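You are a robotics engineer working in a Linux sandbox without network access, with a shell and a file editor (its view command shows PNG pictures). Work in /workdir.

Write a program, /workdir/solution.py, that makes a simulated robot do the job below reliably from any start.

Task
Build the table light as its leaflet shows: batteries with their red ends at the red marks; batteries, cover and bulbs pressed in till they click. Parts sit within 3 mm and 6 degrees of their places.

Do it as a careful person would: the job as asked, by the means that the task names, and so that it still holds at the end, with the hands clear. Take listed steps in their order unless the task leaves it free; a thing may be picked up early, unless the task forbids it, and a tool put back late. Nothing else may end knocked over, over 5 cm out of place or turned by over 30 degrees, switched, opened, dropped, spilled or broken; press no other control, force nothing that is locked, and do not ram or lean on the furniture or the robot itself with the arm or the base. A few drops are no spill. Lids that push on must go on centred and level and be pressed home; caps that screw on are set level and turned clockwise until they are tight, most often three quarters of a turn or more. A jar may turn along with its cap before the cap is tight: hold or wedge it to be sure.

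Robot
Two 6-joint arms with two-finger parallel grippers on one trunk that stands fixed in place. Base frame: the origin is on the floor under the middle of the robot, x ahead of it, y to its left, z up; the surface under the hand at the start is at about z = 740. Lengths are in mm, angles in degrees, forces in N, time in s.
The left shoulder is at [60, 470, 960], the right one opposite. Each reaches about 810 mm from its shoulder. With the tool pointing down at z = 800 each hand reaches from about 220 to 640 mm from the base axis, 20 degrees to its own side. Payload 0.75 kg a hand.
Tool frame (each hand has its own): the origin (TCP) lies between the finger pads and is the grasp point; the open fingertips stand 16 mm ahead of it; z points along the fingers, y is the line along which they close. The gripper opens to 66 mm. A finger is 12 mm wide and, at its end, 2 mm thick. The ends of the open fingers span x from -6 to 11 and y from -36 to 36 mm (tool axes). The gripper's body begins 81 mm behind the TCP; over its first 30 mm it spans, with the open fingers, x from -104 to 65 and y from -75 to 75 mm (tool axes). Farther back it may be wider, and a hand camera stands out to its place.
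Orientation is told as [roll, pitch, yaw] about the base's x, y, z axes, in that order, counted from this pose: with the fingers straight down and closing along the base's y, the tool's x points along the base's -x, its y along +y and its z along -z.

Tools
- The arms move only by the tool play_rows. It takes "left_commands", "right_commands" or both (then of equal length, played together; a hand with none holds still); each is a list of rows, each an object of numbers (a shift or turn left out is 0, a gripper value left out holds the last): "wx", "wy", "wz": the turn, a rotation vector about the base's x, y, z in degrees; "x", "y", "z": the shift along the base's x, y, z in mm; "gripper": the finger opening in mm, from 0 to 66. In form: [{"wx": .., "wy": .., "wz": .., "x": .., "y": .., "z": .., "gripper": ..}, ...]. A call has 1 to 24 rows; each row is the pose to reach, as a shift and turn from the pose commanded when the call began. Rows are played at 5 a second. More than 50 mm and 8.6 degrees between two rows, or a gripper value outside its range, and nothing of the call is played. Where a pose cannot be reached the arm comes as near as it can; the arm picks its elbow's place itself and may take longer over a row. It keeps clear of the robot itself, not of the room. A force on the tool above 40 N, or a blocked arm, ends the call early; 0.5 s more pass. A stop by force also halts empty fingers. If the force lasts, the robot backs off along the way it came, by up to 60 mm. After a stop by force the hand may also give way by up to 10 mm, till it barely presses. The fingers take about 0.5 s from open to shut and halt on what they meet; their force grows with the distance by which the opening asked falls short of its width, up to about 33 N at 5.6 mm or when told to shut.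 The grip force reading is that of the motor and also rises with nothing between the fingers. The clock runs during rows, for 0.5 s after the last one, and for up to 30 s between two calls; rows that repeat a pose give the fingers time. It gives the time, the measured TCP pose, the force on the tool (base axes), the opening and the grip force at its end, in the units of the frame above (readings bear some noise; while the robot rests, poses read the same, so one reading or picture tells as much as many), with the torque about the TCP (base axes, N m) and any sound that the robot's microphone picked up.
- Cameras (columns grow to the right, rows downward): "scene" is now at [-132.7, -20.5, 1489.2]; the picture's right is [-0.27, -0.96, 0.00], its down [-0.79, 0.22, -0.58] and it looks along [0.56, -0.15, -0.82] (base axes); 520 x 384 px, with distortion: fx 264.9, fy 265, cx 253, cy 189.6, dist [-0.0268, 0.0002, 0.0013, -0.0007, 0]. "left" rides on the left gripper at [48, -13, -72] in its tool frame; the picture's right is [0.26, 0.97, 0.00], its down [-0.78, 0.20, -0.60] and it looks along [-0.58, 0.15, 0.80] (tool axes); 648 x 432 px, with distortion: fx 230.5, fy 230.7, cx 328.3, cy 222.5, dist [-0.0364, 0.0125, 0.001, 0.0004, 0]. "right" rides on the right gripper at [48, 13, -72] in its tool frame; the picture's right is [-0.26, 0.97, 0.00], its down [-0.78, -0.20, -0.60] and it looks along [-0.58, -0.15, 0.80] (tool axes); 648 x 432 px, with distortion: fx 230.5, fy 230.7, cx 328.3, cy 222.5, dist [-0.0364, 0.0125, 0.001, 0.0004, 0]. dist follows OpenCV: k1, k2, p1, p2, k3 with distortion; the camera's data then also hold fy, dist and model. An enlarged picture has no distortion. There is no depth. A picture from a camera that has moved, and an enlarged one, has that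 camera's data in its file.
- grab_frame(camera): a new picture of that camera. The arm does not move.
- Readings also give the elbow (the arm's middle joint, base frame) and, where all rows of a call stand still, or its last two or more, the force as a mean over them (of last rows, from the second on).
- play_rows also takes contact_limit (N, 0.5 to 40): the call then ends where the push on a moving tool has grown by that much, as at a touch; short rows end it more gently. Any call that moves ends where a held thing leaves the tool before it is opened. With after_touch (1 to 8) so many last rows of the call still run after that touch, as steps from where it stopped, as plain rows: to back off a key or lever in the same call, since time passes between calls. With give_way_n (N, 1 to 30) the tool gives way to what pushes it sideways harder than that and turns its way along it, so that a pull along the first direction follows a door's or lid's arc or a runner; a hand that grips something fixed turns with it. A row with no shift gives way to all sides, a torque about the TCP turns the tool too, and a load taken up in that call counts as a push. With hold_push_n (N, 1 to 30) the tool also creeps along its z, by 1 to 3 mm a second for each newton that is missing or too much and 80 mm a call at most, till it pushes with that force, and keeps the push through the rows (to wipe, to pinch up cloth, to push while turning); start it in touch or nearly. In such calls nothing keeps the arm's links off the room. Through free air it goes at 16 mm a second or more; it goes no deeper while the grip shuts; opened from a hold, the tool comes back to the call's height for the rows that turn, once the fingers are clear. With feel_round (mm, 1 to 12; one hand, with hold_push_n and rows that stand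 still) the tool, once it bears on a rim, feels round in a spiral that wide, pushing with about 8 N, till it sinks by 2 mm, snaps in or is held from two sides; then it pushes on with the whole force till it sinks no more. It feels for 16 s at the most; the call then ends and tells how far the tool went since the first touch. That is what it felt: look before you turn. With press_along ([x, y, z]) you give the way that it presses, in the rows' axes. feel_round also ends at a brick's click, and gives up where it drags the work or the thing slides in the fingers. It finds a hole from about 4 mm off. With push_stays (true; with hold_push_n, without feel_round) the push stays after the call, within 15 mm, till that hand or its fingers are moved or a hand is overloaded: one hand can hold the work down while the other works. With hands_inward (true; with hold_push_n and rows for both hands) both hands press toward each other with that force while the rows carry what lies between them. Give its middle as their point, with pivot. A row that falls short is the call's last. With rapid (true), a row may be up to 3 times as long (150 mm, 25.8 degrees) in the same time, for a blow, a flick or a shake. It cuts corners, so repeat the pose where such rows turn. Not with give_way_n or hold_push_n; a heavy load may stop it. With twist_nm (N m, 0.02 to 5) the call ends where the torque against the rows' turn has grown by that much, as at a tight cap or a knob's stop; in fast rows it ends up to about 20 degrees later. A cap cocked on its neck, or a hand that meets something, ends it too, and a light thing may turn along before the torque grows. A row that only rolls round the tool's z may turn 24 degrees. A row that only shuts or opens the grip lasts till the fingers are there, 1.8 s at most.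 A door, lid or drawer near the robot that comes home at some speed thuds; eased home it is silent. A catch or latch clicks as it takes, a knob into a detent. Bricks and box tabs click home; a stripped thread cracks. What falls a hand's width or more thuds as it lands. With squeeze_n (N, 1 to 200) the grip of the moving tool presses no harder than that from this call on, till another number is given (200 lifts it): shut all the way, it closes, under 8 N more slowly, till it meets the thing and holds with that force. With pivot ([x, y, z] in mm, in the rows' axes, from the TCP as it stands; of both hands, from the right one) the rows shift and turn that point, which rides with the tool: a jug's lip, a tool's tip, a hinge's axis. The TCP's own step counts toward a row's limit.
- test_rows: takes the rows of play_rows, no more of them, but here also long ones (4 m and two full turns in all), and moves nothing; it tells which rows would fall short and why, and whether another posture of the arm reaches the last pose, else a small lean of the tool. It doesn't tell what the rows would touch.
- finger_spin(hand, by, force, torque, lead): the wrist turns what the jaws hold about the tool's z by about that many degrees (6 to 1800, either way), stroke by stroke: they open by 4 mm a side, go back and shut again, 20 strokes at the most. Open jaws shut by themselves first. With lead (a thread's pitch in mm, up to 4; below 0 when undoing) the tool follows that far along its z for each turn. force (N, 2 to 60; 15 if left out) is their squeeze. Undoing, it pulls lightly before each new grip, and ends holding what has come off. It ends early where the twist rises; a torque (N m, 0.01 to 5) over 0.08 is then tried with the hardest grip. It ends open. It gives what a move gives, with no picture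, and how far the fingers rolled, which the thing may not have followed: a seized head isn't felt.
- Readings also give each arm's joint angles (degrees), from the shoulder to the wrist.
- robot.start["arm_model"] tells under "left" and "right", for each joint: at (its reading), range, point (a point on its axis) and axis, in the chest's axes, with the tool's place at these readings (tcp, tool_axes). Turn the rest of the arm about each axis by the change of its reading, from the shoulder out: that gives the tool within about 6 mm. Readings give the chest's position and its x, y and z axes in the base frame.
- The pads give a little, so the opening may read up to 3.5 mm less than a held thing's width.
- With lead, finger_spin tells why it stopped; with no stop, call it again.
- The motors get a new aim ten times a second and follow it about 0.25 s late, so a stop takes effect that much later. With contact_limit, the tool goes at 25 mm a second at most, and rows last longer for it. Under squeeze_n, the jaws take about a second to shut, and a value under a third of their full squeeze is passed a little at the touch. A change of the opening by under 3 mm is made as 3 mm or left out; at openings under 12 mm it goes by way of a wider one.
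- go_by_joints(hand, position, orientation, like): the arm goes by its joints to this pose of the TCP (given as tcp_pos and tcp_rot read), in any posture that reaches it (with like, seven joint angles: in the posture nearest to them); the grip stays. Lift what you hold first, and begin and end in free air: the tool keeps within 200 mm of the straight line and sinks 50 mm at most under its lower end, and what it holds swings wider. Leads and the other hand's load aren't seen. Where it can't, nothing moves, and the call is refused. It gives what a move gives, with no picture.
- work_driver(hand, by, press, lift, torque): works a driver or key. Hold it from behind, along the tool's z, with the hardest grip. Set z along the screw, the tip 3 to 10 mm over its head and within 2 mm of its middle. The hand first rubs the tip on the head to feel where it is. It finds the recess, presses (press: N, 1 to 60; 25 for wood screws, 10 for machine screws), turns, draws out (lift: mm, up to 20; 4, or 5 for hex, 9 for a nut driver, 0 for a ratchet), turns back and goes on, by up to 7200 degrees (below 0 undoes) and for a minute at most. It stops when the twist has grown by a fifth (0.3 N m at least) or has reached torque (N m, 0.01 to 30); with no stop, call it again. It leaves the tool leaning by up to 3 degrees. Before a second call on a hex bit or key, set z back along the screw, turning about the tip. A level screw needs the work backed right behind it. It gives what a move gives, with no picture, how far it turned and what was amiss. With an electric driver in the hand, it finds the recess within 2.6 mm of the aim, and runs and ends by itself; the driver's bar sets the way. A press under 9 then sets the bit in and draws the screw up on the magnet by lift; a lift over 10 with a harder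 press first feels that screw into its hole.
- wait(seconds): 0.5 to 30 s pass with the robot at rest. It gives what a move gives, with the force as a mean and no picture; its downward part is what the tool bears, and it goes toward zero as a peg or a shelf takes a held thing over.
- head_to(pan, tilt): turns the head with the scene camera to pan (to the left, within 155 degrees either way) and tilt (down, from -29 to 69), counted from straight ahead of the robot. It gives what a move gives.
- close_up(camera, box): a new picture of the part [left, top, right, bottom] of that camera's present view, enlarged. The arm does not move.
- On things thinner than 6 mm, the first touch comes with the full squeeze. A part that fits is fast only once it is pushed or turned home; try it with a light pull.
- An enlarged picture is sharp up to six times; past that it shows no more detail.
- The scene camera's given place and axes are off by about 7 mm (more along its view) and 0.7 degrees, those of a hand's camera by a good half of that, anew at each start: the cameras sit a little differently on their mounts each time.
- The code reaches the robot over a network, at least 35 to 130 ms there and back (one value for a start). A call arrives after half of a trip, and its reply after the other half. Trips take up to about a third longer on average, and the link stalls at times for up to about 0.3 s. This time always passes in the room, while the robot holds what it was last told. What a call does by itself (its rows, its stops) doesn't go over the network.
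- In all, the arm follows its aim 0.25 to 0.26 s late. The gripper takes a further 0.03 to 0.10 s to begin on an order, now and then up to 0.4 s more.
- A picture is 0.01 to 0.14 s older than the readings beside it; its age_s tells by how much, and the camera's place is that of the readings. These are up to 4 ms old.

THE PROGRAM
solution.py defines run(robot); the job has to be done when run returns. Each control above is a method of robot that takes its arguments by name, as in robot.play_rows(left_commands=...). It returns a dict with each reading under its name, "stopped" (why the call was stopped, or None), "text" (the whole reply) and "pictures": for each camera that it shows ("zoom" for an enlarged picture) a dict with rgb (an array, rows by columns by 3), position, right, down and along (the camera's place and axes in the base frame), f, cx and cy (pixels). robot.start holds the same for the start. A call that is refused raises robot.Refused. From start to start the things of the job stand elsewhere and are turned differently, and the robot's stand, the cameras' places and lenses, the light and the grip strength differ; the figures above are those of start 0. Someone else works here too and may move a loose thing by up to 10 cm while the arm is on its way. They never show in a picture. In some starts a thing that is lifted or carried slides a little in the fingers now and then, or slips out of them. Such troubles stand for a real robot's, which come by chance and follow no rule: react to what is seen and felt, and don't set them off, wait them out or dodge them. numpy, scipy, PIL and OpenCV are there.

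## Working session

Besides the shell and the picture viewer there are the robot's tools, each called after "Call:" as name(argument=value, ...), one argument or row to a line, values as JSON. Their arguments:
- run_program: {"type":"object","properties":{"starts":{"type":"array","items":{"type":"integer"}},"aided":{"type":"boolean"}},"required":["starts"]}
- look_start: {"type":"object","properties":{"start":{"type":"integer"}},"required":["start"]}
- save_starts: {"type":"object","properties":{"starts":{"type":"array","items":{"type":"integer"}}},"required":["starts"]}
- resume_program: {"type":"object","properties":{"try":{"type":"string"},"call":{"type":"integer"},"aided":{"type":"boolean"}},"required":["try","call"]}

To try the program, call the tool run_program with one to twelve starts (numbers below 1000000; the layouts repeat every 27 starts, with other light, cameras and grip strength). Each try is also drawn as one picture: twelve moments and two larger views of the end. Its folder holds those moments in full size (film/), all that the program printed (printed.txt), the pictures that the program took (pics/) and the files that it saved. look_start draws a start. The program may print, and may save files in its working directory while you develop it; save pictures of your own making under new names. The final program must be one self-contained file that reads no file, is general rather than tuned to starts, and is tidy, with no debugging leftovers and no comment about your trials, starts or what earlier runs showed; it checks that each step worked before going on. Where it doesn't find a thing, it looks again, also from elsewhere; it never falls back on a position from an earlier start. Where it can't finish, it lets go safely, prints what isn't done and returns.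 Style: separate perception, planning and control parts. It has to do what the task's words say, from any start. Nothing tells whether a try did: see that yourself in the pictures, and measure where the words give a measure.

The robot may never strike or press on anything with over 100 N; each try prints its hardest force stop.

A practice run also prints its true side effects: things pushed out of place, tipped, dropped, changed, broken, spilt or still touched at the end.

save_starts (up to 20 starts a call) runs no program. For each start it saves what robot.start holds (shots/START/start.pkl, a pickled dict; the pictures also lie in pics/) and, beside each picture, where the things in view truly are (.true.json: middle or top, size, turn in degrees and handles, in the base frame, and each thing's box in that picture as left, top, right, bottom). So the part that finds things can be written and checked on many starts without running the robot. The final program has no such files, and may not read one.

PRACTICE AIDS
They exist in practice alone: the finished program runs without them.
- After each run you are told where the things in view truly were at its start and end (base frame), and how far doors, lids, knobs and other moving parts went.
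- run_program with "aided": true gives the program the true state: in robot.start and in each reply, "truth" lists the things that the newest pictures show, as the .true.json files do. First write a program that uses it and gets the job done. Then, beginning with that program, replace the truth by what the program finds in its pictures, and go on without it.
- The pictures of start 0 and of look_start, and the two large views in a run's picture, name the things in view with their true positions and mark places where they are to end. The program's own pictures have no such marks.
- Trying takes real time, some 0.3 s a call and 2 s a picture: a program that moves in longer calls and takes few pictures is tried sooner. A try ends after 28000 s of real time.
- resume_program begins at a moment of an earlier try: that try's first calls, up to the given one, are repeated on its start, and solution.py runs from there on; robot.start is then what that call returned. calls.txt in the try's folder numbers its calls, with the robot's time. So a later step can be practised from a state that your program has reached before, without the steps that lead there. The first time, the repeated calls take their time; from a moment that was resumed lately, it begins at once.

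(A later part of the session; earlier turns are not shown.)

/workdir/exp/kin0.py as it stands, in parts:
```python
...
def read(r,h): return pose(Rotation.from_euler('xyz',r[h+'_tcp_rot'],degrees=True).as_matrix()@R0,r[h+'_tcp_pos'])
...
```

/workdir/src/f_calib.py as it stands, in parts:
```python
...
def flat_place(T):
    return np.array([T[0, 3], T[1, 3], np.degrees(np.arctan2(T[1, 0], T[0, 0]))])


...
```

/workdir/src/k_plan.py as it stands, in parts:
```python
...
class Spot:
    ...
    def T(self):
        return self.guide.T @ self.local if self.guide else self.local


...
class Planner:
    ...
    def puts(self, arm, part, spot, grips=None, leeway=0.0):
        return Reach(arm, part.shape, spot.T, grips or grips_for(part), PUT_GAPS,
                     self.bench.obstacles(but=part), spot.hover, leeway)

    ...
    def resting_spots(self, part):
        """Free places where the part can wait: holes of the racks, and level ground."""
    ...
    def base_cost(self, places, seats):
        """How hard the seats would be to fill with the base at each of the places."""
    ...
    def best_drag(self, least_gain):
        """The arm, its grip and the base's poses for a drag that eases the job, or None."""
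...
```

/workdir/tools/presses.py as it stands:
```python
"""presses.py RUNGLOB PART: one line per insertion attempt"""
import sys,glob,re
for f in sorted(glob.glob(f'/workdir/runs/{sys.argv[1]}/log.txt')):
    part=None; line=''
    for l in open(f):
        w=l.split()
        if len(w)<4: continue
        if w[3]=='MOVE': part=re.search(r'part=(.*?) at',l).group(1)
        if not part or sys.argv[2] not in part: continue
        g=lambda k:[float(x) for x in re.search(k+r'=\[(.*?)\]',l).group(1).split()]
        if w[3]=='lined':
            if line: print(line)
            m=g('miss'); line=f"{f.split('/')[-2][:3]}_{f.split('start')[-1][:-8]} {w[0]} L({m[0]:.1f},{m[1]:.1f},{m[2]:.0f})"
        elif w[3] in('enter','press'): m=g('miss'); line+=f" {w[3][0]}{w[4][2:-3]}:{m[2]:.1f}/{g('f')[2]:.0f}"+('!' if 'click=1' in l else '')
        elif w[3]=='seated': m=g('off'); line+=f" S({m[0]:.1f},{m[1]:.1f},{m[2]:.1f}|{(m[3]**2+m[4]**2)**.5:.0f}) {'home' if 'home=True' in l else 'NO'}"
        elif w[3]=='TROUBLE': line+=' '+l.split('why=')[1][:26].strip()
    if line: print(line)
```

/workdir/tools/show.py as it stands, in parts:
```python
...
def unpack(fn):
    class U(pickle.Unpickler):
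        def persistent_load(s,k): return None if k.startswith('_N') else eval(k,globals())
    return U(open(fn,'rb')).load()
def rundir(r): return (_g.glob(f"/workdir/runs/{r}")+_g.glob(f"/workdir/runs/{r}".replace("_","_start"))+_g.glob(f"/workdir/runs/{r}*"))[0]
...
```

```bash
cd /workdir; cat src/i_gauge.py src/i_world.py src/j_room.py src/c_things.py; cat exp/dog.py
```

```text
# ======================================================================================
# Perception, part 6: measuring a known thing from close by
# ======================================================================================

GRIP_PLAY = spread(2.5, 0.5, 2.5, 3, 9, 2)  # how a part may sit between the pads, in the tool's axes


def likeness_of(part, view, bench):
    """How well a part's colours show in the view where it is believed to be; 1 is usual."""
    if part.name not in KINDS:
        return 1.0
    kind = KINDS[part.name]
    stencil = next(stencil for stencil in kind.stencils if stencil.shape is part.shape)
    painting = Painting(view, *bench.swatches(), (bench.tray, bench.base, bench.leaflet))
    for other in bench.parts:
        if other is not part and view.depth(other.centre) < view.depth(part.centre):
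            painting.blank(other)
    return stencil.likeness([painting], part.T[None, :3, 3], part.T[None, :3, 2])[0] / kind.usual


def gauge_loose(part, view, bench):
    """Sets a loose part's pose by a close view, and tells whether it is there."""
    others = bench.sight_blockers(but=part)
    fit = track(part, [view], others, spread(4, 4, 2, 6, 6, 6))
    part.T = fit.T
    if part.name in KINDS:
        fit = refit(part, [view], others, spread(2, 2, 1.5, 5, 5, 5))
        part.T = fit.T
    likeness = likeness_of(part, view, bench)
    note('loose', view, [part], others, share=fit.share, n=fit.count, like=likeness)  #D
    return fit.count > 15 and fit.share > 0.45 and (likeness * fit.share > 0.3 or fit.count > 70 and fit.share > 0.6)


def gauge_held(part, view, tool, others, play=GRIP_PLAY):
    """The fit of a part that is believed to sit between the pads of the tool."""
    pads = apply(tool, (PAD_X, 0, 10))
    J = lever(pads, part.centre) @ block_diag(tool[:3, :3], tool[:3, :3])
    doubt, best = J @ play @ J.T, None
    for swing in (0, -14, 14, -30, 30):
        start = twist_pose(np.r_[0, 0, 0, swing * tool[:3, 1]], pads) @ part.T
        for reach in (3.0, 7.0):
            fit = align(part, [view], others, doubt, reach, start)
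            best = fit if best is None or fit.share > best.share + 0.03 else best
            if best.share > 0.78:
                return best
    return best


def gauge_guide(guide, view, others):
    """The fit of the thing that a part is to go on or into."""
    sway = 1.5 if guide.name == "stem" else 0.6
    doubt = spread(4, 4, 2.5, sway, sway, 2)
    fits = [align(guide, [view], others, 1.5 * doubt, 1.5, rough.T)
            for rough in (align(guide, [view], others, doubt, 4.0), track(guide, [view], others, doubt))]
    return max(fits, key=lambda fit: fit.share * min(fit.count, 40))


def gauge_seated(part, view, bench):
    """The fit of a part that may be in its seat, in a view in which the base has been found."""
    return align(part, [view], bench.sight_blockers(but=part), spread(1.5, 1.5, 1.5, 1, 1, 1), 3.0)


def like(shape, T, near):
    """Of the poses in which a part looks as it does at T, the one closest to near."""
    if isinstance(shape, Turned):
        return pose(rot(turn_between(near[:3, 2], T[:3, 2])) @ near[:3, :3], T[:3, 3])
    return T if T[:3, 0] @ near[:3, 0] > 0 else T @ pose(about(2, 180.0))


# ======================================================================================
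# The bench as it is known
# ======================================================================================

class Seat:
    """A part's place on the base. Coming down, the part meets its guide at entry mm above it and
    may meet other things from clear mm on; it sits on the base, or on the part in another seat.
    Seats of a higher rank are tried first."""

    def __init__(self, name, shape, T, entry, clear=None, clicks=False, on=None, tolerance=0.45, rank=0):
        self.name, self.shape, self.T, self.clicks, self.on, self.rank = name, shape, T, clicks, on, rank
        self.entry, self.clear, self.tolerance = entry, clear or entry, tolerance
        self.part, self.mute = None, False  # what is in it, and whether that failed to click


def building_steps(colours, lengths):
    """The leaflet's steps in their order, each a list of seats."""
    batteries = [Seat("battery", BATTERY, on_axis(bay - (BATTERY_WITH_NUB / 2, 0, 0), (1, 0, 0)), 9.0, clicks=True)
                 for bay in BAYS]
    cover = Seat("cover", COVER, pose(p=(0, HOLDER_Y, BOARD_TOP)), 12.0, clear=17.0, clicks=True)
    stems = [Seat("stem", STEMS[length], pose(p=hole - PEG * UP), PEG) for hole, length in zip(HOLES, lengths)]
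    tops = [shifted(stem.T, stem.shape.length * UP) for stem in stems]
    bulbs = [Seat("bulb", BULB, shifted(top, -PIN * UP), PIN, clicks=True, on=stem, rank=stem.shape.length)
             for top, stem in zip(tops, stems)]
    shades = [Seat(colour + " shade", SHADES[colour], shifted(top, -DISH_BELOW_TOP * UP), 7.0,
                   clear=DISH_BELOW_TOP + BULB.length - PIN, on=stem, tolerance=0.9)
              for colour, top, stem in zip(colours, tops, stems)]
    return [batteries, [cover], stems, bulbs, shades]


class Bench:
    """What is known to be where."""

    def __init__(self, base, tray, mat, leaflet):
        self.base, self.tray, self.mat, self.leaflet = base, tray, mat, leaflet
        self.parts, self.clutter, self.seats = [], [], []

    @property
    def loose(self):
        return [part for part in self.parts if all(seat.part is not part for seat in self.seats)]

    @property
    def riders(self):
        return [part for part in self.parts if part not in self.loose]

    def free_seats(self, part):
        return [seat for seat in self.seats if seat.part is None and seat.shape is part.shape]

    def seats_for(self, part):
        """The free seats in which the part is to be tried next."""
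        seats = [seat for seat in self.free_seats(part) if seat.rank not in part.misfits]
        return [seat for seat in seats if seat.rank == max(other.rank for other in seats)]

    def belongs(self, part, seat):
        """Whether the part must be one for a seat of this rank, as there is no other choice left."""
        ranks = np.array([each.rank for each in self.free_seats(part)])
        refused = sum(other.shape is part.shape and seat.rank in other.misfits for other in self.loose)
        return ranks.min() == seat.rank or len(ranks) - refused <= (ranks == seat.rank).sum()

    def move_base(self, T):
        self.base.T = flat_pose(*flat_place(T))
        for seat in self.seats:
            if seat.part:
                seat.part.T = self.base.T @ seat.T

    def seat(self, part, seat):
        seat.part, part.T = part, self.base.T @ seat.T
        if seat.name == "cover":
            self.base.shape = COVERED_BASE
            self.parts = self.loose

    def forget(self, part):
        self.parts = [other for other in self.parts if other is not part]
        for seat in self.seats:
            if seat.part is part:
                seat.part = None

    def settle(self, part, eye=None):
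        """Sets a part that is seen just over or under what it rests on onto that. Where it was seen
        from an eye, half of the gap is blamed on the range; gives the rest."""
        corners = apply(part.T, part.corners)
        over = (corners[:, 2] - self.floor(corners)).min()
        over = over / 2 if abs(over) < 5 else 0.0
        sight = UP if eye is None else unit(eye - part.centre)
        part.T = shifted(part.T, -over * (UP + sight / max(sight[2], 0.6)))
        return over

    def missing(self):
        """How many parts of each kind are needed and not known."""
        names = [seat.name for seat in self.seats if seat.part is None]
        loose = [part.name for part in self.loose]
        return {name: names.count(name) - loose.count(name) for name in names
                if names.count(name) > loose.count(name)}

    def holds(self, point):
        """Whether a part could have got to that point."""
        return self.mat.centre[1] - 260 < point[1] < self.tray.centre[1] + 320 and on_bench(point)

    def sight_blockers(self, but=None):
        return [thing for thing in (self.base, self.tray, *self.parts) if thing is not but]

    def obstacles(self, but=None):
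        return [TABLE, TRUNK, self.mat, self.leaflet, *self.clutter, *self.sight_blockers(but)]

    def floor(self, points):
        """The height of the table, or of the mat, rack or base on it, at each point."""
        height = np.zeros(points.shape[:-1])
        for thing in (self.mat, self.tray, self.base):
            local = apply(inv(thing.T), points)[..., :2]
            for xs, ys, zs in thing.shape.bounds:
                over = np.all((local > (xs[0], ys[0])) & (local < (xs[1], ys[1])), axis=-1)
                height = np.maximum(height, over * zs[1])
        return TABLE_Z + height

    def swatches(self):
        """Points all over the bench, and the colours that they have when they are bare."""
        lo, hi = self.mat.centre - 170, self.tray.centre + 170
        points = np.array([(x, y, 0.0) for x in np.arange(lo[0], hi[0], 12) for y in np.arange(lo[1], hi[1], 12)])
        points[:, 2] = self.floor(points)
        known = {0: PAINTS["wood"][0], MAT_TOP: PAINTS["mat"][0], BOARD_TOP: PAINTS["walnut"][0]}
        colours = np.array([known.get(z - TABLE_Z, (1.05, 0.87, 0.62)) for z in points[:, 2]])
        return points, colours


# ======================================================================================
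# Planning, part 1: the room, and ways through it
# ======================================================================================

FAR = 40.0
HAND_PAD = 6.0
WRIST_RADIUS = 36.0
TRANSIT_ROOM = 18.0


def block(name, xs, ys, zs, T=np.eye(4), berth=0.0, care=1.0):
    return Thing(name, Blocks([], plain=[(xs, ys, zs)]), T, berth, care)


TABLE = block("table", (-200, 1200), (-1200, 1200), (TABLE_Z - 100, TABLE_Z), berth=-1.5, care=0.3)
TRUNK = block("trunk", (-300, 181), (-620, 620), (700, 858), berth=1.0, care=0.3)


def arm_points(arm, postures, opening, load=None):
    """Points over the hand, its wrist and a load (given in the tool frame) for each posture,
    and how far each point is to stay from things."""
    elbow, wrist, _, T = links(arm.hand, postures + arm.offsets)
    skin = gripper_skin(opening)
    pads = np.r_[np.zeros(2 * len(FINGER_SKIN)), np.full(len(HAND_SKIN), HAND_PAD)]
    if load is not None:
        skin, pads = np.vstack([skin, load]), np.r_[pads, np.zeros(len(load))]
    forearm = wrist[:, None] + np.linspace(0, 0.6, 6)[:, None] * (elbow - wrist)[:, None]
    return np.concatenate([apply(T, skin), forearm], axis=1), np.r_[pads, np.full(6, WRIST_RADIUS)]


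def gaps(points, pads, things):
    """For each set of points and each thing, the room between them beyond the thing's berth."""
    room = np.full((len(points), len(things)), FAR)
    lo, hi = points.min(axis=1) - WRIST_RADIUS, points.max(axis=1) + WRIST_RADIUS
    for k, thing in enumerate(things):
        corners = apply(thing.T, thing.corners)
        near_lo, near_hi = corners.min(axis=0) - FAR - thing.berth, corners.max(axis=0) + FAR + thing.berth
        sets = np.flatnonzero(np.all((hi > near_lo) & (lo < near_hi), axis=1))
        if len(sets):
            part = points[sets]
            i, j = np.nonzero(np.all((part > near_lo) & (part < near_hi), axis=2))
            np.minimum.at(room[:, k], sets[i], thing.distance(part[i, j]) - pads[j] - thing.berth)
    return room


def arm_gaps(arm, postures, opening, things, load=None):
    """The gaps of the hand in each posture. The robot keeps clear of its trunk by its own
    readings, so that gap is also taken as the robot reckons it."""
    room = gaps(*arm_points(arm, postures, opening, load), things)
    if TRUNK in things:
        said = apply(forward(arm.hand, postures), gripper_skin(opening)[..., ::3, :])
        k = things.index(TRUNK)
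        room[:, k] = np.minimum(room[:, k], gaps(said, np.full(said.shape[1], 3.0), [TRUNK])[:, 0])
    return room


def crowding(room, things):
    """What it costs to come so near to the things; without bound where one would be touched."""
    care = np.array([thing.care for thing in things])
    cost = (care * np.exp(-np.maximum(room, 0) / 5.0)).sum(axis=1)
    return np.where(room.min(axis=1) < 0, np.inf, cost)


def in_steps(hand, postures, mm, degrees):
    """The path through the postures, straight in the joints, cut into steps no longer than given."""
    path = [np.asarray(postures[0], float)]
    for a, b in zip(postures, postures[1:]):
        fine = np.linspace(a, b, 41)
        T = forward(hand, fine)
        shift = np.linalg.norm(np.diff(T[:, :3, 3], axis=0), axis=1) / mm
        trace = np.einsum("nij,nij->n", T[1:, :3, :3], T[:-1, :3, :3])
        turn = np.degrees(np.arccos(np.clip((trace - 1) / 2, -1, 1))) / degrees
        swing = np.abs(b - a).max() / 40 / (1.5 * degrees)
        done = np.r_[0, np.cumsum(np.maximum(np.maximum(shift, turn), swing) + 1e-9)]
        marks = np.linspace(0, done[-1], int(np.ceil(done[-1])) + 1)[1:]
        path += [a + (b - a) * share for share in np.interp(marks, done, np.linspace(0, 1, 41))]


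def raised(arm, q, height):
    """The posture with the tool so much higher, drawn in if the arm is too short for that."""
    T = arm.tool_at(q)
    inward = unit((SHOULDER[arm.hand] - T[:3, 3]) * [1, 1, 0])
    for share in (0.0, 0.25, 0.5, -0.3):
        higher = arm.posture_for(shifted(T, height * (UP + share * inward)))
        if joint_room(higher) > -3 and np.abs(higher - q).max() < 20 + 0.25 * height:
            return higher
    return q - [0, height / 9, 0, 0, 0, 0]


def route(arm, goal, things, opening, load=None):
    """Postures that lead from the arm's to the goal, and the least room along them."""
    def room_along(postures):
        path = in_steps(arm.hand, postures, 12, 4)
        return arm_gaps(arm, path, opening, things, load).min(axis=1), path

    start, best = arm.q, (-np.inf, None)
    ends = arm_gaps(arm, np.array([start, goal]), opening, things, load).min(axis=1)
    lifts = [(0, 0), (0, 50), (50, 0), (50, 50), (50, 110), (110, 50), (110, 110), (180, 180)]
    ways = [[start, raised(arm, start, a), raised(arm, goal, b), goal] for a, b in lifts]
    ways.append([start, raised(arm, start, 130), READY, raised(arm, goal, 130), goal])
    for way in ways:
        way = [q for i, q in enumerate(way) if i == 0 or np.abs(q - way[i - 1]).max() > 0.05]
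        if len(way) < 2:
            return [goal], ends.min()
        room, path = room_along(way)
        gone = np.r_[0, np.cumsum(np.linalg.norm(np.diff(forward(arm.hand, path)[:, :3, 3], axis=0), axis=1))]
        wanted = np.minimum(ends[0] + 0.12 * gone, ends[1] + 0.12 * (gone[-1] - gone)) - 2
        spare = (room - np.minimum(wanted, TRANSIT_ROOM)).min()
        if spare > best[0]:
            best = (spare, way[1:], room.min())
        if spare >= 0:
            break
    return best[1:]


def viewpoints(arm, target, distance, lean):
    """Postures from which the hand's camera sees the target from above, leaning by up to so much."""
    sight = unit([-0.2, -0.05 * SIDE[arm.hand], 1.0])
    R = np.array([rot(tilt * about(2, around)[0]) @ about(2, roll) @ TOOL_DOWN
                  for tilt in np.linspace(0, lean, 3) for around in range(0, 360, 45 if tilt else 360)
                  for roll in range(0, 360, 24)])
    q = arm.posture_for(pose(R, target - R @ (arm.mount[:3, 3] + distance * sight)))
    return q[joint_room(q) > 6]


def in_sight(arm, postures, points, opening):
    """For each posture, which of the points the hand's camera sees past its fingers."""
    local = apply(inv(arm.tool_at(postures) @ arm.mount), points)
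    slopes = local[..., :2] / np.maximum(local[..., 2:], 1.0)
    seen = (np.abs(slopes[..., 0]) < 0.95) & (slopes[..., 1] > -0.93) & (slopes[..., 1] < 0.4)
    for blind in finger_blinds(arm.mount, opening):
        seen[seen] = ~blind.hides(local[seen], np.zeros(3), 0.0)
    return seen


# ======================================================================================
# The kit, as measured on the things themselves (mm, each in its own frame)
# ======================================================================================

TABLE_Z = 740.0
MAT_TOP = 8.0
MAT_TINT = (-0.9, -0.1, 1.0)
WOOD_TINT = (0.9, 0.1, -1.0)

BOARD_TOP = 30.0
HOLES = [np.array([50.0 * i, 28.0, BOARD_TOP]) for i in range(-2, 3)]
HOLDER_Y = -27.0
BAYS = [np.array([x, HOLDER_Y, 39.4]) for x in (-28.45, 28.45)]
BATTERY_WITH_NUB = 50.2
RED_MARKS = [np.array([x, HOLDER_Y, 42.0]) for x in (-1.5, 55.4)]
PEG = 18.0
PIN = 8.0
KIT_STEMS = (60.0, 60.0, 80.0, 80.0, 100.0)
DISH_BELOW_TOP = 15.0
RACK_HOLES = [np.array([x, y, 27.0]) for x, y in
              ((-115, -72), (-115, 0), (-115, 72), (-50, -36), (-50, 36))]
SMALL_RACK_HOLES = [np.array([30.0, 44.0 * i, 17.0]) for i in range(-2, 3)]


def base_shape(covered):
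    boxes = [((-125, 125), (-55, 55), (0, BOARD_TOP), ANY, 6, False)]
    marks = [circle_edges(hole, 9.2, BRASS, 24) for hole in HOLES]
    marks += [circle_edges(hole - 0.1 * UP, 6.3, DARK, 24) for hole in HOLES]
    if covered:
        bounds = COVER.bounds[0] + [[0], [HOLDER_Y], [BOARD_TOP]]
        return Blocks(boxes + [(*bounds, DARK, 2.5, True)], marks)
    across = (HOLDER_Y - 10.65, HOLDER_Y + 10.65)
    cheeks = [(xs, across, (32.4, 38.9)) for xs in ((-56, -41.8), (-15.3, 15.3), (41.8, 56))]
    walls = [(xs, across, (32.4, 41.5)) for xs in ((-56.85, -53.9), (-3, 3), (53.9, 56.85))]
    boxes += [((-60, 60), (HOLDER_Y - 11, HOLDER_Y + 11), (BOARD_TOP, 32.4), DARK, 2.5, True)]
    boxes += [(*bounds, DARK, 2.5, False) for bounds in cheeks + walls]
    marks += [outline_edges((x - 1.5, x + 1.5), (y - 7.1, y + 7.1), z, TINT["red"], 2)
              for x, y, z in RED_MARKS]
    return Blocks(boxes, marks)


def tray_shape():
    """The mat that carries the two racks and the battery cradles."""
    boxes = [((-170, 170), (-125, 125), (0, MAT_TOP), MAT_TINT, 8, False),
             ((-140, -25), (-105, 105), (MAT_TOP, 27), WOOD_TINT, 6, True),
             ((15, 45), (-105, 105), (MAT_TOP, 17), WOOD_TINT, 6, True)]
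    marks = [circle_edges(hole, 6.6, DARK, 16) for hole in RACK_HOLES]
    marks += [circle_edges(hole, 3.6, DARK, 14) for hole in SMALL_RACK_HOLES]
    cradles = [((88, 112), (y - 2.5, y + 2.5), (MAT_TOP, 19)) for y in (-66, -34, 34, 66)]
    return Blocks(boxes, marks, cradles)


def stem_shape(length):
    top = length
    return Turned([([(0, 4.3), (1.8, 5.8), (PEG, 5.8)], BRASS),
                   ([(PEG, 7.4), (top - 18, 7.4)], BRASS),
                   ([(top - 18, 19.5), (top - 15, 19.5)], ANY),
                   ([(top - 15, 15.4), (top - 10.9, 15.4), (top - 8.1, 13.2)], DARK),
                   ([(top - 8.1, 7.0), (top, 7.0)], DARK)],
                  [(top - 0.1, 3.8, DARK, (1, 0))], step=1.8)


def shade_shape(colour):
    return Turned([([(0, 18.75), (40, 18.75)], TINT[colour])], [(39.9, 15.9, DARK, (1, 0))], step=2.2)


COVER = Blocks([((-63.5, 63.5), (-14.5, 14.5), (0, 21.2), DARK, 2.0, True)])
BASE = base_shape(covered=False)
COVERED_BASE = base_shape(covered=True)
TRAY = tray_shape()
MAT = Blocks([((-170, 170), (-125, 125), (0, MAT_TOP), MAT_TINT, 8, False)])
LEAFLET = Blocks([((0, 3), (-210, 210), (0, 297), MAT_TINT, 10, True)])
LEAFLET_LEAN = pose(rot((0, 30, 0)))
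STEMS = {length: stem_shape(length) for length in sorted(set(KIT_STEMS))}
SHADES = {colour: shade_shape(colour) for colour in TINT}
BULB = Turned([([(0, 1.9), (1.5, 3.0), (PIN, 3.0)], ANY),
               ([(PIN, 6.35), (17.2, 6.35)], DARK),
               ([(17.2, 6.0), (21.1, 7.52), (28.1, 7.52), (34, 5.55), (37.9, 2.55), (39.1, 0.4)], ANY)],
              step=1.0)
BATTERY = Turned([([(0, 7.0), (35.55, 7.0)], TINT["blue"]), ([(35.55, 7.0), (48.75, 7.0)], TINT["red"])],
                 [(35.55, 7.0, (0.8, 0.0, -0.8), (0, -1))], step=1.2)


import os,pickle,io,time as _time
_N=dict(n=0,calls=0,t=0.)
np.set_printoptions(precision=2,suppress=True,linewidth=250)
def _fmt(v):
    if isinstance(v,np.ndarray): return '['+' '.join(f'{x:.1f}'.replace('.0','') if abs(x)>20 else f'{x:.1f}' for x in v.ravel())+']'
    return f'{v:.2f}' if isinstance(v,(float,np.floating)) else str(v)
def _pack(o):
    f=io.BytesIO(); names={id(v):k for k,v in globals().items() if isinstance(v,(type,Thing,Blocks,Turned)) and getattr(v,'__module__',__name__)==Thing.__module__}
    names.update({id(v):f'STEMS[{k}]' for k,v in STEMS.items()}); names.update({id(v):f'SHADES["{k}"]' for k,v in SHADES.items()})
    class P(pickle.Pickler):
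        def persistent_id(s,x):
            if isinstance(x,_Rec): return '_N["robot"]'
            return names.get(id(x))
        def reducer_override(s,x):
            if type(x) is View: return View,(x.rgb,x.f,x.centre,x.T,x.blinds,x.source)
            return NotImplemented
    P(f).dump(o); return f.getvalue()
def _unpack(fn):
    class U(pickle.Unpickler):
        def persistent_load(s,k): return eval(k,globals())
    return U(open(fn,'rb')).load()
def note(tag,view=None,things=(),others=(),**d):
    _N['n']+=1; n=_N['n']
    if tag=='TROUBLE' and 'no click here' not in d['why']:
        _N['bad']=_N.get('bad',0)+1
        if _N['bad']>MAXBAD: open('log.txt','a').write(f"GIVE UP {d}\n"); raise KeyboardInterrupt('too many troubles')
    if tag[0]=='~':
        with open('dbg/data.pkl','ab') as f: pickle.dump((n,tag,d),f)
        return
    with open('log.txt','a') as f: print(f"{n} c{_N['calls']} {_N['t']:.0f}s {tag} "+' '.join(f'{k}={_fmt(v)}' for k,v in d.items() if not isinstance(v,str) or v),file=f)
    if view is not None: open(f'dbg/{n:04d}_{tag}.pkl','wb').write(_pack(dict(view=view,things=list(things),others=list(others),d=d)))
def checkpoint(b): open(f"dbg/state_{_N['calls']}.pkl",'wb').write(_pack(b))
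class _Rec:
    def __init__(s,r): s._r=r; s.start=r.start; s.Refused=r.Refused
    def __getattr__(s,k):
        f=getattr(s._r,k)
        def g(**a):
            r=f(**a); _N['calls']+=1; _N['t']=r.get('time',_N['t'])
            if k!='close_up':
                with open('dbg/calls.pkl','ab') as h: pickle.dump((_N['calls'],k,a,{x:y for x,y in r.items() if x not in('pictures','truth')}),h)
            if r.get('stopped'): note('STOP',why=r['stopped'],text=r['text'])
            return r
        return g
_run=run
def run(robot):
    import signal,threading,sys; os.makedirs('dbg',exist_ok=True)
    def boom(*a): raise TimeoutError('watchdog')
    try: signal.signal(signal.SIGALRM,boom); signal.alarm(LIMIT)
    except Exception as e: print('no alarm',e)
    def die(): print('watchdog kill'); sys.stdout.flush(); os._exit(3)
    t=threading.Timer(LIMIT+30,die); t.daemon=True; t.start(); _N['robot']=robot=_Rec(robot)
    try:
        if RESUME:
            b=_unpack(RESUME); _N['calls']=int(RESUME.split('_')[-1][:-4]); resume(b)
        else: _run(robot)
    except KeyboardInterrupt as e: print(e)
    finally: t.cancel(); signal.alarm(0)
def resume(b):
    if not hasattr(b,'bench'):
        b.bench=b.scout.bench; b.planner.base_weighed=None
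        for a in b.crew.arms: a.misses=[]; a.astray=False
        for s in b.bench.seats: s.tolerance=.9 if 'shade' in s.name else .45
    for t in [*b.bench.parts,b.bench.base]:
        t.__dict__.setdefault('misfits',set())
    for s in b.bench.seats: s.rank=s.on.shape.length if s.name=='bulb' else 0
    for s in b.bench.seats: s.__dict__.setdefault('mute',False)
    try: b.build()
    except Trouble as t: print('Stopped',t)
    b.finish()
```

```bash
cd /workdir; cat /tmp/t5.py; cat tools/ps.sh; cat tools/plansim.py; ls runs/027_start15/dbg/state*; ls /tmp/bench*.pkl | wc -l
```

```text
exec(open('/workdir/tools/show.py').read().replace("__name__=='__main__'","False"))
import time
for r,nss in (('027_3',[(7,),(27,35),(35,40),(27,35,40,48)]),('027_7',[(27,35),(35,40),(40,48)]),('027_15',[(29,37),(37,42)])):
    b=unpack(sorted(_g.glob(rundir(r)+'/dbg/state_*.pkl'))[0])
    for ns in nss:
        vs=[noted(r,n)['view'] for n in ns]; arm=[a for a in b.crew.arms if a.hand==vs[0].source[0]][0]
        t=time.time(); f=find_fingers(vs,arm.said_mount); print(r,ns,round(f.share,2),twist_between(np.eye(4),f.T).round(1),round(time.time()-t,1))
b=unpack(rundir('027_15')+'/dbg/state_'+str(max(int(x.split('_')[-1][:-4]) for x in _g.glob(rundir('027_15')+'/dbg/state_*')))+'.pkl')
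bench=b.bench; pl=b.planner
for p in bench.parts: print(p.name,p.centre.round(),p.T[:3,2].round(2),flat_place(p.T)[2].round())
print([ (c.centre.round(),c.reach.round()) for c in bench.clutter], bench.mat.centre, bench.leaflet.T[:3,3])
cov=[p for p in bench.parts if p.name=='cover'][0]; seat=bench.seats[2]
for arm in pl.arms:
    print(arm.hand,pl.picks(arm,cov).costs.round(1),pl.picks(arm,cov,2.5).costs.round(1),pl.puts(arm,cov,pl.spot_of(seat)).costs.round(1))
#!/bin/bash
# plansim on many starts, two at a time
cd /workdir; printf '%s\n' "$@" | timeout 570 xargs -P2 -I{} sh -c 'OMP_NUM_THREADS=1 python3 tools/plansim.py {} > /tmp/ps{}.txt 2>&1'; for s in "$@"; do cat /tmp/ps$s.txt | grep -v '^ *$'; done
"""kinematic walk through the whole job on saved benches"""
exec(open('/workdir/tools/lib.py').read())
class A:
    def __init__(s,h): s.hand,s.offsets,s.q,s.misses=h,np.zeros(6),READY,[]
    def tool_at(s,q): return forward(s.hand,q)
    def posture_for(s,T): return inverse(s.hand,T)
def bench(s):
    b=pickle.load(open(f'/tmp/bench{s}.pkl','rb'))
    for t in b.parts+[b.base,b.tray,b.mat,b.leaflet]: t.berth,t.care=CAUTION.get(t.name,(.6,.5))
    for p in b.parts:
        c=apply(p.T,p.corners); g=(c[:,2]-b.floor(c)).min()
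        if abs(g)<3.5: p.T=shifted(p.T,-g*UP)
    for p in b.parts: p.shape={'battery':BATTERY,'bulb':BULB,'cover':COVER}.get(p.name) or (STEMS[p.shape.length] if p.name=='stem' else SHADES[p.name.split()[0]])
    return b
def why(P,p,free):
    b=P.bench; g=grips_for(p); th=b.obstacles(but=p); o=f'\n      {p.name} {p.centre.round()} axis {p.T[:3,2].round(2)} '
    for a in P.arms:
        tools=levelled(p.shape,p.T)@spins(p.shape,10)@np.array([x.T for x in g])[:,None]; k=np.isfinite(pose_costs(a,tools,0.))
        pt=np.isfinite(np.min([P.puts(a,p,P.spot_of(x)).costs for x in free if x.shape is p.shape],axis=0))
        if k.any():
            w=np.array([x.width+3 for x in g])[np.nonzero(k)[0]]
            room=np.min([arm_gaps(a,a.posture_for(shifted(tools[k],h*way_in(tools[k]))),w,th) for h in(0,11,25,45)],axis=0); i=room.min(axis=1).argmax()
            o+=f"{a.hand}: ik{k.sum()} {th[room[i].argmin()].name} {room[i].min():.1f} pick {np.flatnonzero(np.isfinite(P.picks(a,p).costs))}"
        o+=f" {a.hand[0]}put {pt.sum()}; "
    return o+f'rest {len(P.resting_spots(p))}\n   '
for s in map(int,sys.argv[1:] if __name__=='__main__' else ()):
    b=bench(s); steps=building_steps(list(SHADES),[60.,80.,100.,80.,60.]); b.seats=sum(steps,[]); P=Planner([A(h) for h in SIDE],b); t0=time.time()
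    out=[f'{s}: {flat_place(b.base.T).round()} c{P.base_cost(b.base.T[None],b.seats)[0]:.0f}']
    for k in range(3):
        d=P.best_drag(2.5)
        if not d: break
        b.move_base(d[2][-1]); out.append(f'drag {d[0].hand[0]} {flat_place(b.base.T).round()} c{P.base_cost(b.base.T[None],b.seats)[0]:.0f}')
    for step in steps:
        for n in range(16):
            free=[x for x in step if not x.part and not(x.on and not x.on.part)]; parts=[p for p in b.loose if any(x.shape is p.shape for x in free)]
            if not parts: break
            m=P.next_move(free) or P.next_move(free,2.5); tag=''
            if not m and n<len(step)+5: m=next((x for x in map(P.clearing_move,P.in_the_way(parts)) if x),None); tag='CLEAR'
            if not m: out.append('!!'+''.join(why(P,p,free) for p in parts)); break
            if not m.spot.seat and not tag: tag='>'
            if tag or m.cost>3 or os.environ.get('ALL'): out.append(f'{tag}{m.part.name[:3]}{m.arm.hand[0].upper()}{m.cost:.1f}'+'e'*int(abs(m.grip.T[2,1])>.9)+'h'*(not m.spot.seat and m.spot.guide is not None))
            m.part.T=m.spot.T
            if m.spot.seat: m.spot.seat.part=m.part
    print(' '.join(out),f'{time.time()-t0:.0f}s',flush=True)
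runs/027_start15/dbg/state_115.pkl
runs/027_start15/dbg/state_44.pkl
runs/027_start15/dbg/state_75.pkl
13
```

```bash
cd /workdir; time python3 /tmp/t5.py 2>&1 | tail -30
```

```text
027_3 (7,) 0.95 [-0.2  1.9  4.6  0.  -0.2 -0.1] 0.1
027_3 (27, 35) 0.53 [ 2.2  3.6 -5.3  0.2  0.  -0.4] 0.2
027_3 (35, 40) 0.55 [ 2.2  3.6 -5.2  0.2 -0.  -0.4] 0.2
027_3 (27, 35, 40, 48) 0.49 [ 2.2  3.6 -5.2  0.2  0.  -0.4] 0.4
027_7 (27, 35) 0.69 [-5.8 -0.1  1.8  0.  -0.3  0. ] 0.2
027_7 (35, 40) 0.87 [-5.8 -0.2  1.8 -0.  -0.3  0. ] 0.2
027_7 (40, 48) 0.87 [-3.2  3.  -5.5 -0.2 -0.2  1.4] 0.2
027_15 (29, 37) 0.83 [-4.2  2.   5.3  0.2 -0.3 -0.4] 0.2
027_15 (37, 42) 0.68 [-4.2  2.   5.3  0.2 -0.3 -0.4] 0.2
cover [ 600. -163.  759.] [ 0.   -0.01  1.  ] 36.0
stem [311. 216. 788.] [0. 0. 1.] -0.0
stem [427. 184. 778.] [-0.01  0.    1.  ] -0.0
stem [454. 247. 778.] [ 0. -0.  1.] -0.0
stem [515. 361. 788.] [-0.01 -0.    1.  ] -0.0
stem [602. 354. 798.] [-0. -0.  1.] -0.0
purple shade [ 273. -274.  764.] [-0.26 -0.01  0.96] -0.0
green shade [ 466. -266.  768.] [0. 0. 1.] -0.0
blue shade [ 318. -383.  765.] [-0.   -0.35  0.94] -1.0
red shade [ 461. -342.  769.] [0.01 0.03 1.  ] 0.0
yellow shade [ 305. -147.  768.] [-0.01 -0.    1.  ] -0.0
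bulb [536. 240. 755.] [-0.92 -0.38  0.08] -60.0
bulb [587. 422. 755.] [ 0.26 -0.96  0.1 ] 14.0
bulb [592. 200. 755.] [-0.48  0.87  0.08] 25.0
bulb [616. 310. 755.] [-0.98  0.18  0.08] 44.0
bulb [640. 165. 747.] [-0.14  0.99  0.09] 8.0
battery [399.  66. 779.] [-0.94  0.35  0.  ] -110.0
battery [453.  47. 779.] [-0.94  0.35  0.  ] -110.0
[(array([375., 497., 759.]), np.float64(53.0)), (array([572., 560., 766.]), np.float64(84.0))] [ 460.   -246.79  744.  ] [725.59  56.58 735.43]
left [inf inf inf inf inf inf inf inf inf inf inf] [inf inf inf inf inf inf inf inf inf inf inf] [0.6 0.5 0.3 0.3 0.3 0.3 0.2 0.3 0.3 0.5 0.6]
right [inf inf inf inf inf inf 0.7 0.2 0.2 0.5 inf] [inf inf inf inf inf inf 0.6 0.2 0.2 0.5 inf] [inf inf inf inf inf inf inf inf inf inf inf]
real	0m3.139s
user	0m3.044s
sys	0m0.184s
```

```bash
cd /workdir; cat > /tmp/t6.py <<'E'
exec(open('/workdir/tools/show.py').read().replace("__name__=='__main__'","False"))
import time
b=unpack(rundir('027_15')+'/dbg/state_115.pkl')
bench=b.bench; pl=b.planner
cov=[p for p in bench.parts if p.name=='cover'][0]; seat=bench.seats[2]
print(flat_place(bench.base.T), bench.tray.centre, bench.mat.centre)
rests=pl.resting_spots(cov); print(len(rests))
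for r in rests:
    c=[pl.puts(a,cov,r).costs.min() for a in pl.arms]
    if np.isfinite(c).all() or -150<r.T[1,3]<150: print(flat_place(r.T).round(),np.round(c,1))
print(pl.base_cost(bench.base.T[None],[seat]), pl.base_cost(bench.base.T[None],[s for s in bench.seats if not s.part]))
t=time.time(); d=pl.best_drag(0.); print(d and (d[0].hand,flat_place(d[2][-1])),time.time()-t)
E
python3 /tmp/t6.py | tail -50
```

```text
[416.01  31.34 159.76] [466.15 299.52 753.5 ] [ 460.   -246.79  744.  ]
57
[536. 113.   0.] [0.2 inf]
[536. 143.   0.] [0.3 inf]
[566.  83. 135.] [0.3 inf]
[596. -37.  45.] [inf 0.5]
[596. -37.  90.] [inf inf]
[596.  -7.  90.] [inf inf]
[596.  23.  90.] [inf inf]
[596.  53.  90.] [inf inf]
[596.  53. 135.] [0.6 inf]
[596.  83.  90.] [inf inf]
[596.  83. 135.] [0.4 inf]
[626. -67.   0.] [inf inf]
[626. -67. 135.] [inf inf]
[626. -37.   0.] [inf inf]
[626. -37.  45.] [inf 0.8]
[626. -37.  90.] [inf inf]
[626. -37. 135.] [inf inf]
[626.  -7.  45.] [inf inf]
[626.  -7.  90.] [inf inf]
[626.  23.  45.] [inf inf]
[626.  23.  90.] [inf inf]
[626.  23. 135.] [1.1 inf]
[626.  53.  45.] [inf inf]
[626.  53.  90.] [inf inf]
[626.  53. 135.] [0.8 inf]
[626.  83.   0.] [inf inf]
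[626.  83. 135.] [0.5 inf]
[2.56] [4.]
('left', array([426.  ,   6.37, 174.76])) 0.3868224620819092
```

```bash
cd /workdir; python3 tools/presses.py '027*' bulb | cut -c1-220; python3 tools/presses.py '026*' bulb | cut -c1-220; grep -h " grip " runs/027_start*/log.txt runs/026*/log.txt | awk '{print $NF}' | sort | uniq -c | sort -k2 | awk '{printf "%s:%s ",$2,$1}'
```

```text
027_12 499 L(-0.3,1.2,7) e3:1.1/4 p6:0.9/9 p13:0.8/17 p20:-1.3/22 S(-2.1,-0.4,0.5|1) home bulb: no click here, so it
027_12 524 L(-0.3,0.2,10) e3:2.1/4 p6:1.7/9 p13:1.6/17 p20:0.1/22!
027_12 563 L(-0.3,1.4,9) e3:3.1/1 p6:0.5/5 p13:0.5/13 p20:0.4/20 S(-2.0,-0.5,0.5|1) home bulb: no click here, so it
027_12 591 L(0.0,0.1,10) e3:2.0/3 p6:1.9/10 p13:0.8/17!
027_12 627 L(-0.3,-0.4,9) e3:0.8/3 p6:0.7/8 p13:0.6/17 p20:-0.2/22 S(-0.4,0.1,0.6|1) home bulb: no click here, so it
027_12 653 L(0.2,0.5,10) e3:2.2/5 p6:2.0/10 p13:0.9/17!
027_12 686 L(-0.0,-0.3,9) e3:1.9/3 p6:1.6/9 p13:0.7/16!
027_12 719 L(0.5,0.1,10) e3:2.8/3 p6:2.5/10 p13:2.4/17 p20:-0.1/22!
027_20 394 L(0.5,-0.4,9) e3:2.9/1 p6:0.7/7 p13:0.4/14 p20:0.3/20 S(0.2,7.0,1.3|7) NO
027_20 413 L(-0.4,-0.0,9) e3:1.0/4 p6:0.9/9 p13:0.5/17 p20:-0.3/23 S(0.2,3.5,0.5|3) home
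027_20 457 L(0.5,-0.0,10) e3:1.7/4 p6:1.4/8 p13:1.1/17 p20:0.8/22 S(-1.6,-0.0,1.4|0) home bulb: no click here, so it
027_20 488 L(1.4,0.2,18) e3:8.4/1 e7:8.2/6 e5:8.3/6 S(-3.5,0.3,8.1|0) NO
027_20 510 L(2.0,-0.6,18) e3:17.9/14 e7:17.8/17 e5:17.3/16 S(2.3,-2.3,18.6|3) NO
027_20 531 L(0.2,-1.4,14) e3:13.6/12 e7:13.5/14 e5:13.1/11 S(0.2,-2.3,21.0|3) NO stem: not found where it w
026_8 27 L(-0.4,-0.2,11) e3:0.7/2 p6:1.1/7 p13:0.7/15 p20:0.5/21 S(-4.2,-1.0,0.6|4) home bulb: no click here, so it
026_8 54 L(0.2,-0.0,10) e3:3.4/1 p6:0.8/8 p13:0.7/15 p20:0.6/22 S(-3.1,-0.6,0.3|3) home bulb: no click here, so it
026_8 81 L(-0.3,-0.4,9) e3:7.4/-1 e7:6.5/2 e5:5.1/-0 S(-0.6,2.3,4.7|6) NO
026_8 106 L(-1.1,-0.8,9) e3:2.4/3 p6:2.3/8 p13:1.9/17 p20:0.9/23!
026_8 137 L(0.4,-0.1,11) e3:1.1/2 p6:0.9/8 p13:0.7/16 p20:0.6/22 S(2.3,3.5,0.6|4) home bulb: no click here, so it
026_8 168 L(0.5,0.5,10) e3:9.4/2 e7:7.7/2 e5:6.1/-1 S(-1.7,0.9,5.4|3) NO
026_8 192 L(-0.4,-0.6,11) e3:8.6/6 e7:8.4/10 e5:8.3/8 S(1.8,-3.6,9.9|2) NO
026_8 212 L(-0.4,0.3,8) e3:2.1/5 p6:2.0/11 p13:1.0/17!
026_8 248 L(-0.5,-0.3,9) e3:2.3/3 p6:2.1/10 p13:1.7/17 p20:0.6/24!
026_8 291 L(-0.1,0.6,10) e3:2.1/4 p6:1.9/10 p13:1.4/15 p20:1.4/24 p24:1.4/26 p28:-0.7/28 S(1.2,1.9,0.9|6) home bulb: no click here, so it
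026_8 341 L(0.7,0.1,11) e3:2.5/2 p6:1.5/8 p13:1.2/16 p20:0.2/23!
026_8 371 L(-0.5,-0.1,9) e3:1.9/3 p6:1.6/9 p13:1.2/16 p20:0.1/22!
ff=0.00:1 ff=0.60:2 ff=10.80:1 ff=11.10:1 ff=11.20:1 ff=11.30:1 ff=11.40:1 ff=22.30:1 ff=22.40:1 ff=22.60:2 ff=22.70:1 ff=22.80:1 ff=23.00:3 ff=23.10:1 ff=23.20:2 ff=23.30:2 ff=23.50:1 ff=25.70:2 ff=26.00:1 ff=26.10:6 ff=26.70:1 ff=28.40:1 ff=29.20:1 ff=29.50:1 ff=29.90:2 ff=30.00:1 ff=30.10:1 ff=30.20:1 ff=30.50:2 ff=31.70:1 ff=32.10:1 ff=32.50:1 ff=32.70:3 ff=32.90:1 ff=33.00:1 ff=33.30:2 ff=33.40:2 ff=33.50:1 ff=9.50:1 ff=9.60:1 ff=9.80:2 ff=9.90:1 
```

```bash
cd /workdir; for r in runs/027_start* runs/026_start8 runs/025*; do echo $r $(grep -h " grip " $r/log.txt | awk '{print $NF}' | tr '\n' ' ' | sed 's/ff=//g' | cut -c1-120); done; python3 tools/presses.py '027*' cover | cut -c1-200;  python3 tools/presses.py '027*' battery | cut -c1-200
```

```text
runs/027_start1 33.30 32.90 33.50 33.30 33.00
runs/027_start12 22.60 23.50 23.00 23.30 22.30 23.00 22.70 22.80 23.10 23.30 23.20 23.00 23.20 22.60 22.40 11.40 10.80 11.20 11.10 11.30
runs/027_start15 32.10 31.70
runs/027_start20 26.10 26.10 26.10 26.10 26.00 26.10 26.70 26.10 25.70 25.70
runs/027_start3 29.90 30.10 30.00 30.50 30.50 0.00 30.20 29.90 0.60 0.60
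runs/027_start7 29.50 29.20 28.40
runs/026_start8 33.40 32.70 32.50 33.40 32.70 32.70 9.50 9.60 9.90 9.80 9.80
runs/025_start8 32.80 33.70 0.10 33.30 32.80 33.00 33.30 33.00 33.00 33.30 33.20 32.80 32.80
027_1 168 L(0.2,-0.2,12) e3:6.7/-0 p6:0.5/7 p13:-0.9/14!
027_12 178 L(-0.2,-0.3,15) e3:6.5/2 p6:1.9/8 p13:0.5/15 p20:-0.4/24!
027_20 160 L(-0.3,0.6,12) e3:4.2/2 p6:1.5/8 p13:1.3/16 p20:0.3/24!
 the right arm stopped: rig cover: not found where it the fingers met something
027_3 322 L(-2.2,5.5,23) e3:22.1/11 e7:22.0/16 e5:20.9/13 base: not found where it w
027_3 349 L(0.8,2.5,18) e3:17.9/9 e7:17.8/16 e5:17.7/12 S(-4.4,3.0,12.4|1) NO
027_3 371 L(1.2,-0.3,20) e3:19.4/12 e7:19.3/16 e5:18.8/14 S(5.5,1.2,20.9|1) NO base: not found where it w
027_3 395 L(5.8,-3.3,27) e3:21.2/18 e7:21.1/21 e5:20.6/18 S(1.9,4.1,22.8|1) NO base: not found where it w cover: it cannot be put th the fingers met something
 cover: it cannot be put th cover: it cannot be put th cover: it cannot be put th cover: it cannot be put th cover: it cannot be put th cover: it cannot be put th cover: it cannot be put th cover: it 
027_1 102 L(0.7,0.5,11) e3:9.7/5 e7:5.6/7 p6:2.8/10 p13:1.1/17!
027_1 136 L(0.1,-0.5,12) e3:4.4/5 p6:1.8/7 p13:-2.1/14!
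027_12 92 L(0.7,-0.4,12) e3:5.0/3 p6:4.2/7 p13:-0.4/10!
027_12 144 L(-0.2,0.2,11) e3:3.6/5 p6:-0.9/8!
027_15 81 L(-0.4,-0.0,12) e3:5.6/4 p6:0.9/7 p13:-1.4/14!
027_15 116 L(0.6,0.3,11) e3:9.2/6 e7:5.0/8 p6:4.8/13 p13:0.2/14!
027_20 89 L(0.4,-0.3,11) e3:6.7/1 e7:6.0/4 p6:5.8/8 p13:1.6/10!
027_20 124 L(0.2,0.5,10) e3:6.2/2 e7:5.8/8 p6:5.7/13 p13:0.7/17!
027_3 107 L(-0.1,0.4,9) e3:5.4/3 p6:1.8/6 p13:-1.3/12!
027_3 142 L(0.4,-0.3,11) e3:9.6/5 e7:9.5/10 e5:8.5/7 S(2.6,-2.1,9.7|2) NO
027_3 167 L(0.3,1.4,10) e3:6.7/6 e7:3.1/7 p6:1.7/12!
027_7 113 L(-0.4,0.5,8) e3:6.5/2 e7:5.4/8 p6:5.3/8 p13:0.9/13!
027_7 144 L(0.3,-0.6,9) e3:6.8/1 e7:3.2/2 p6:3.1/4 p13:-1.3/7!
```

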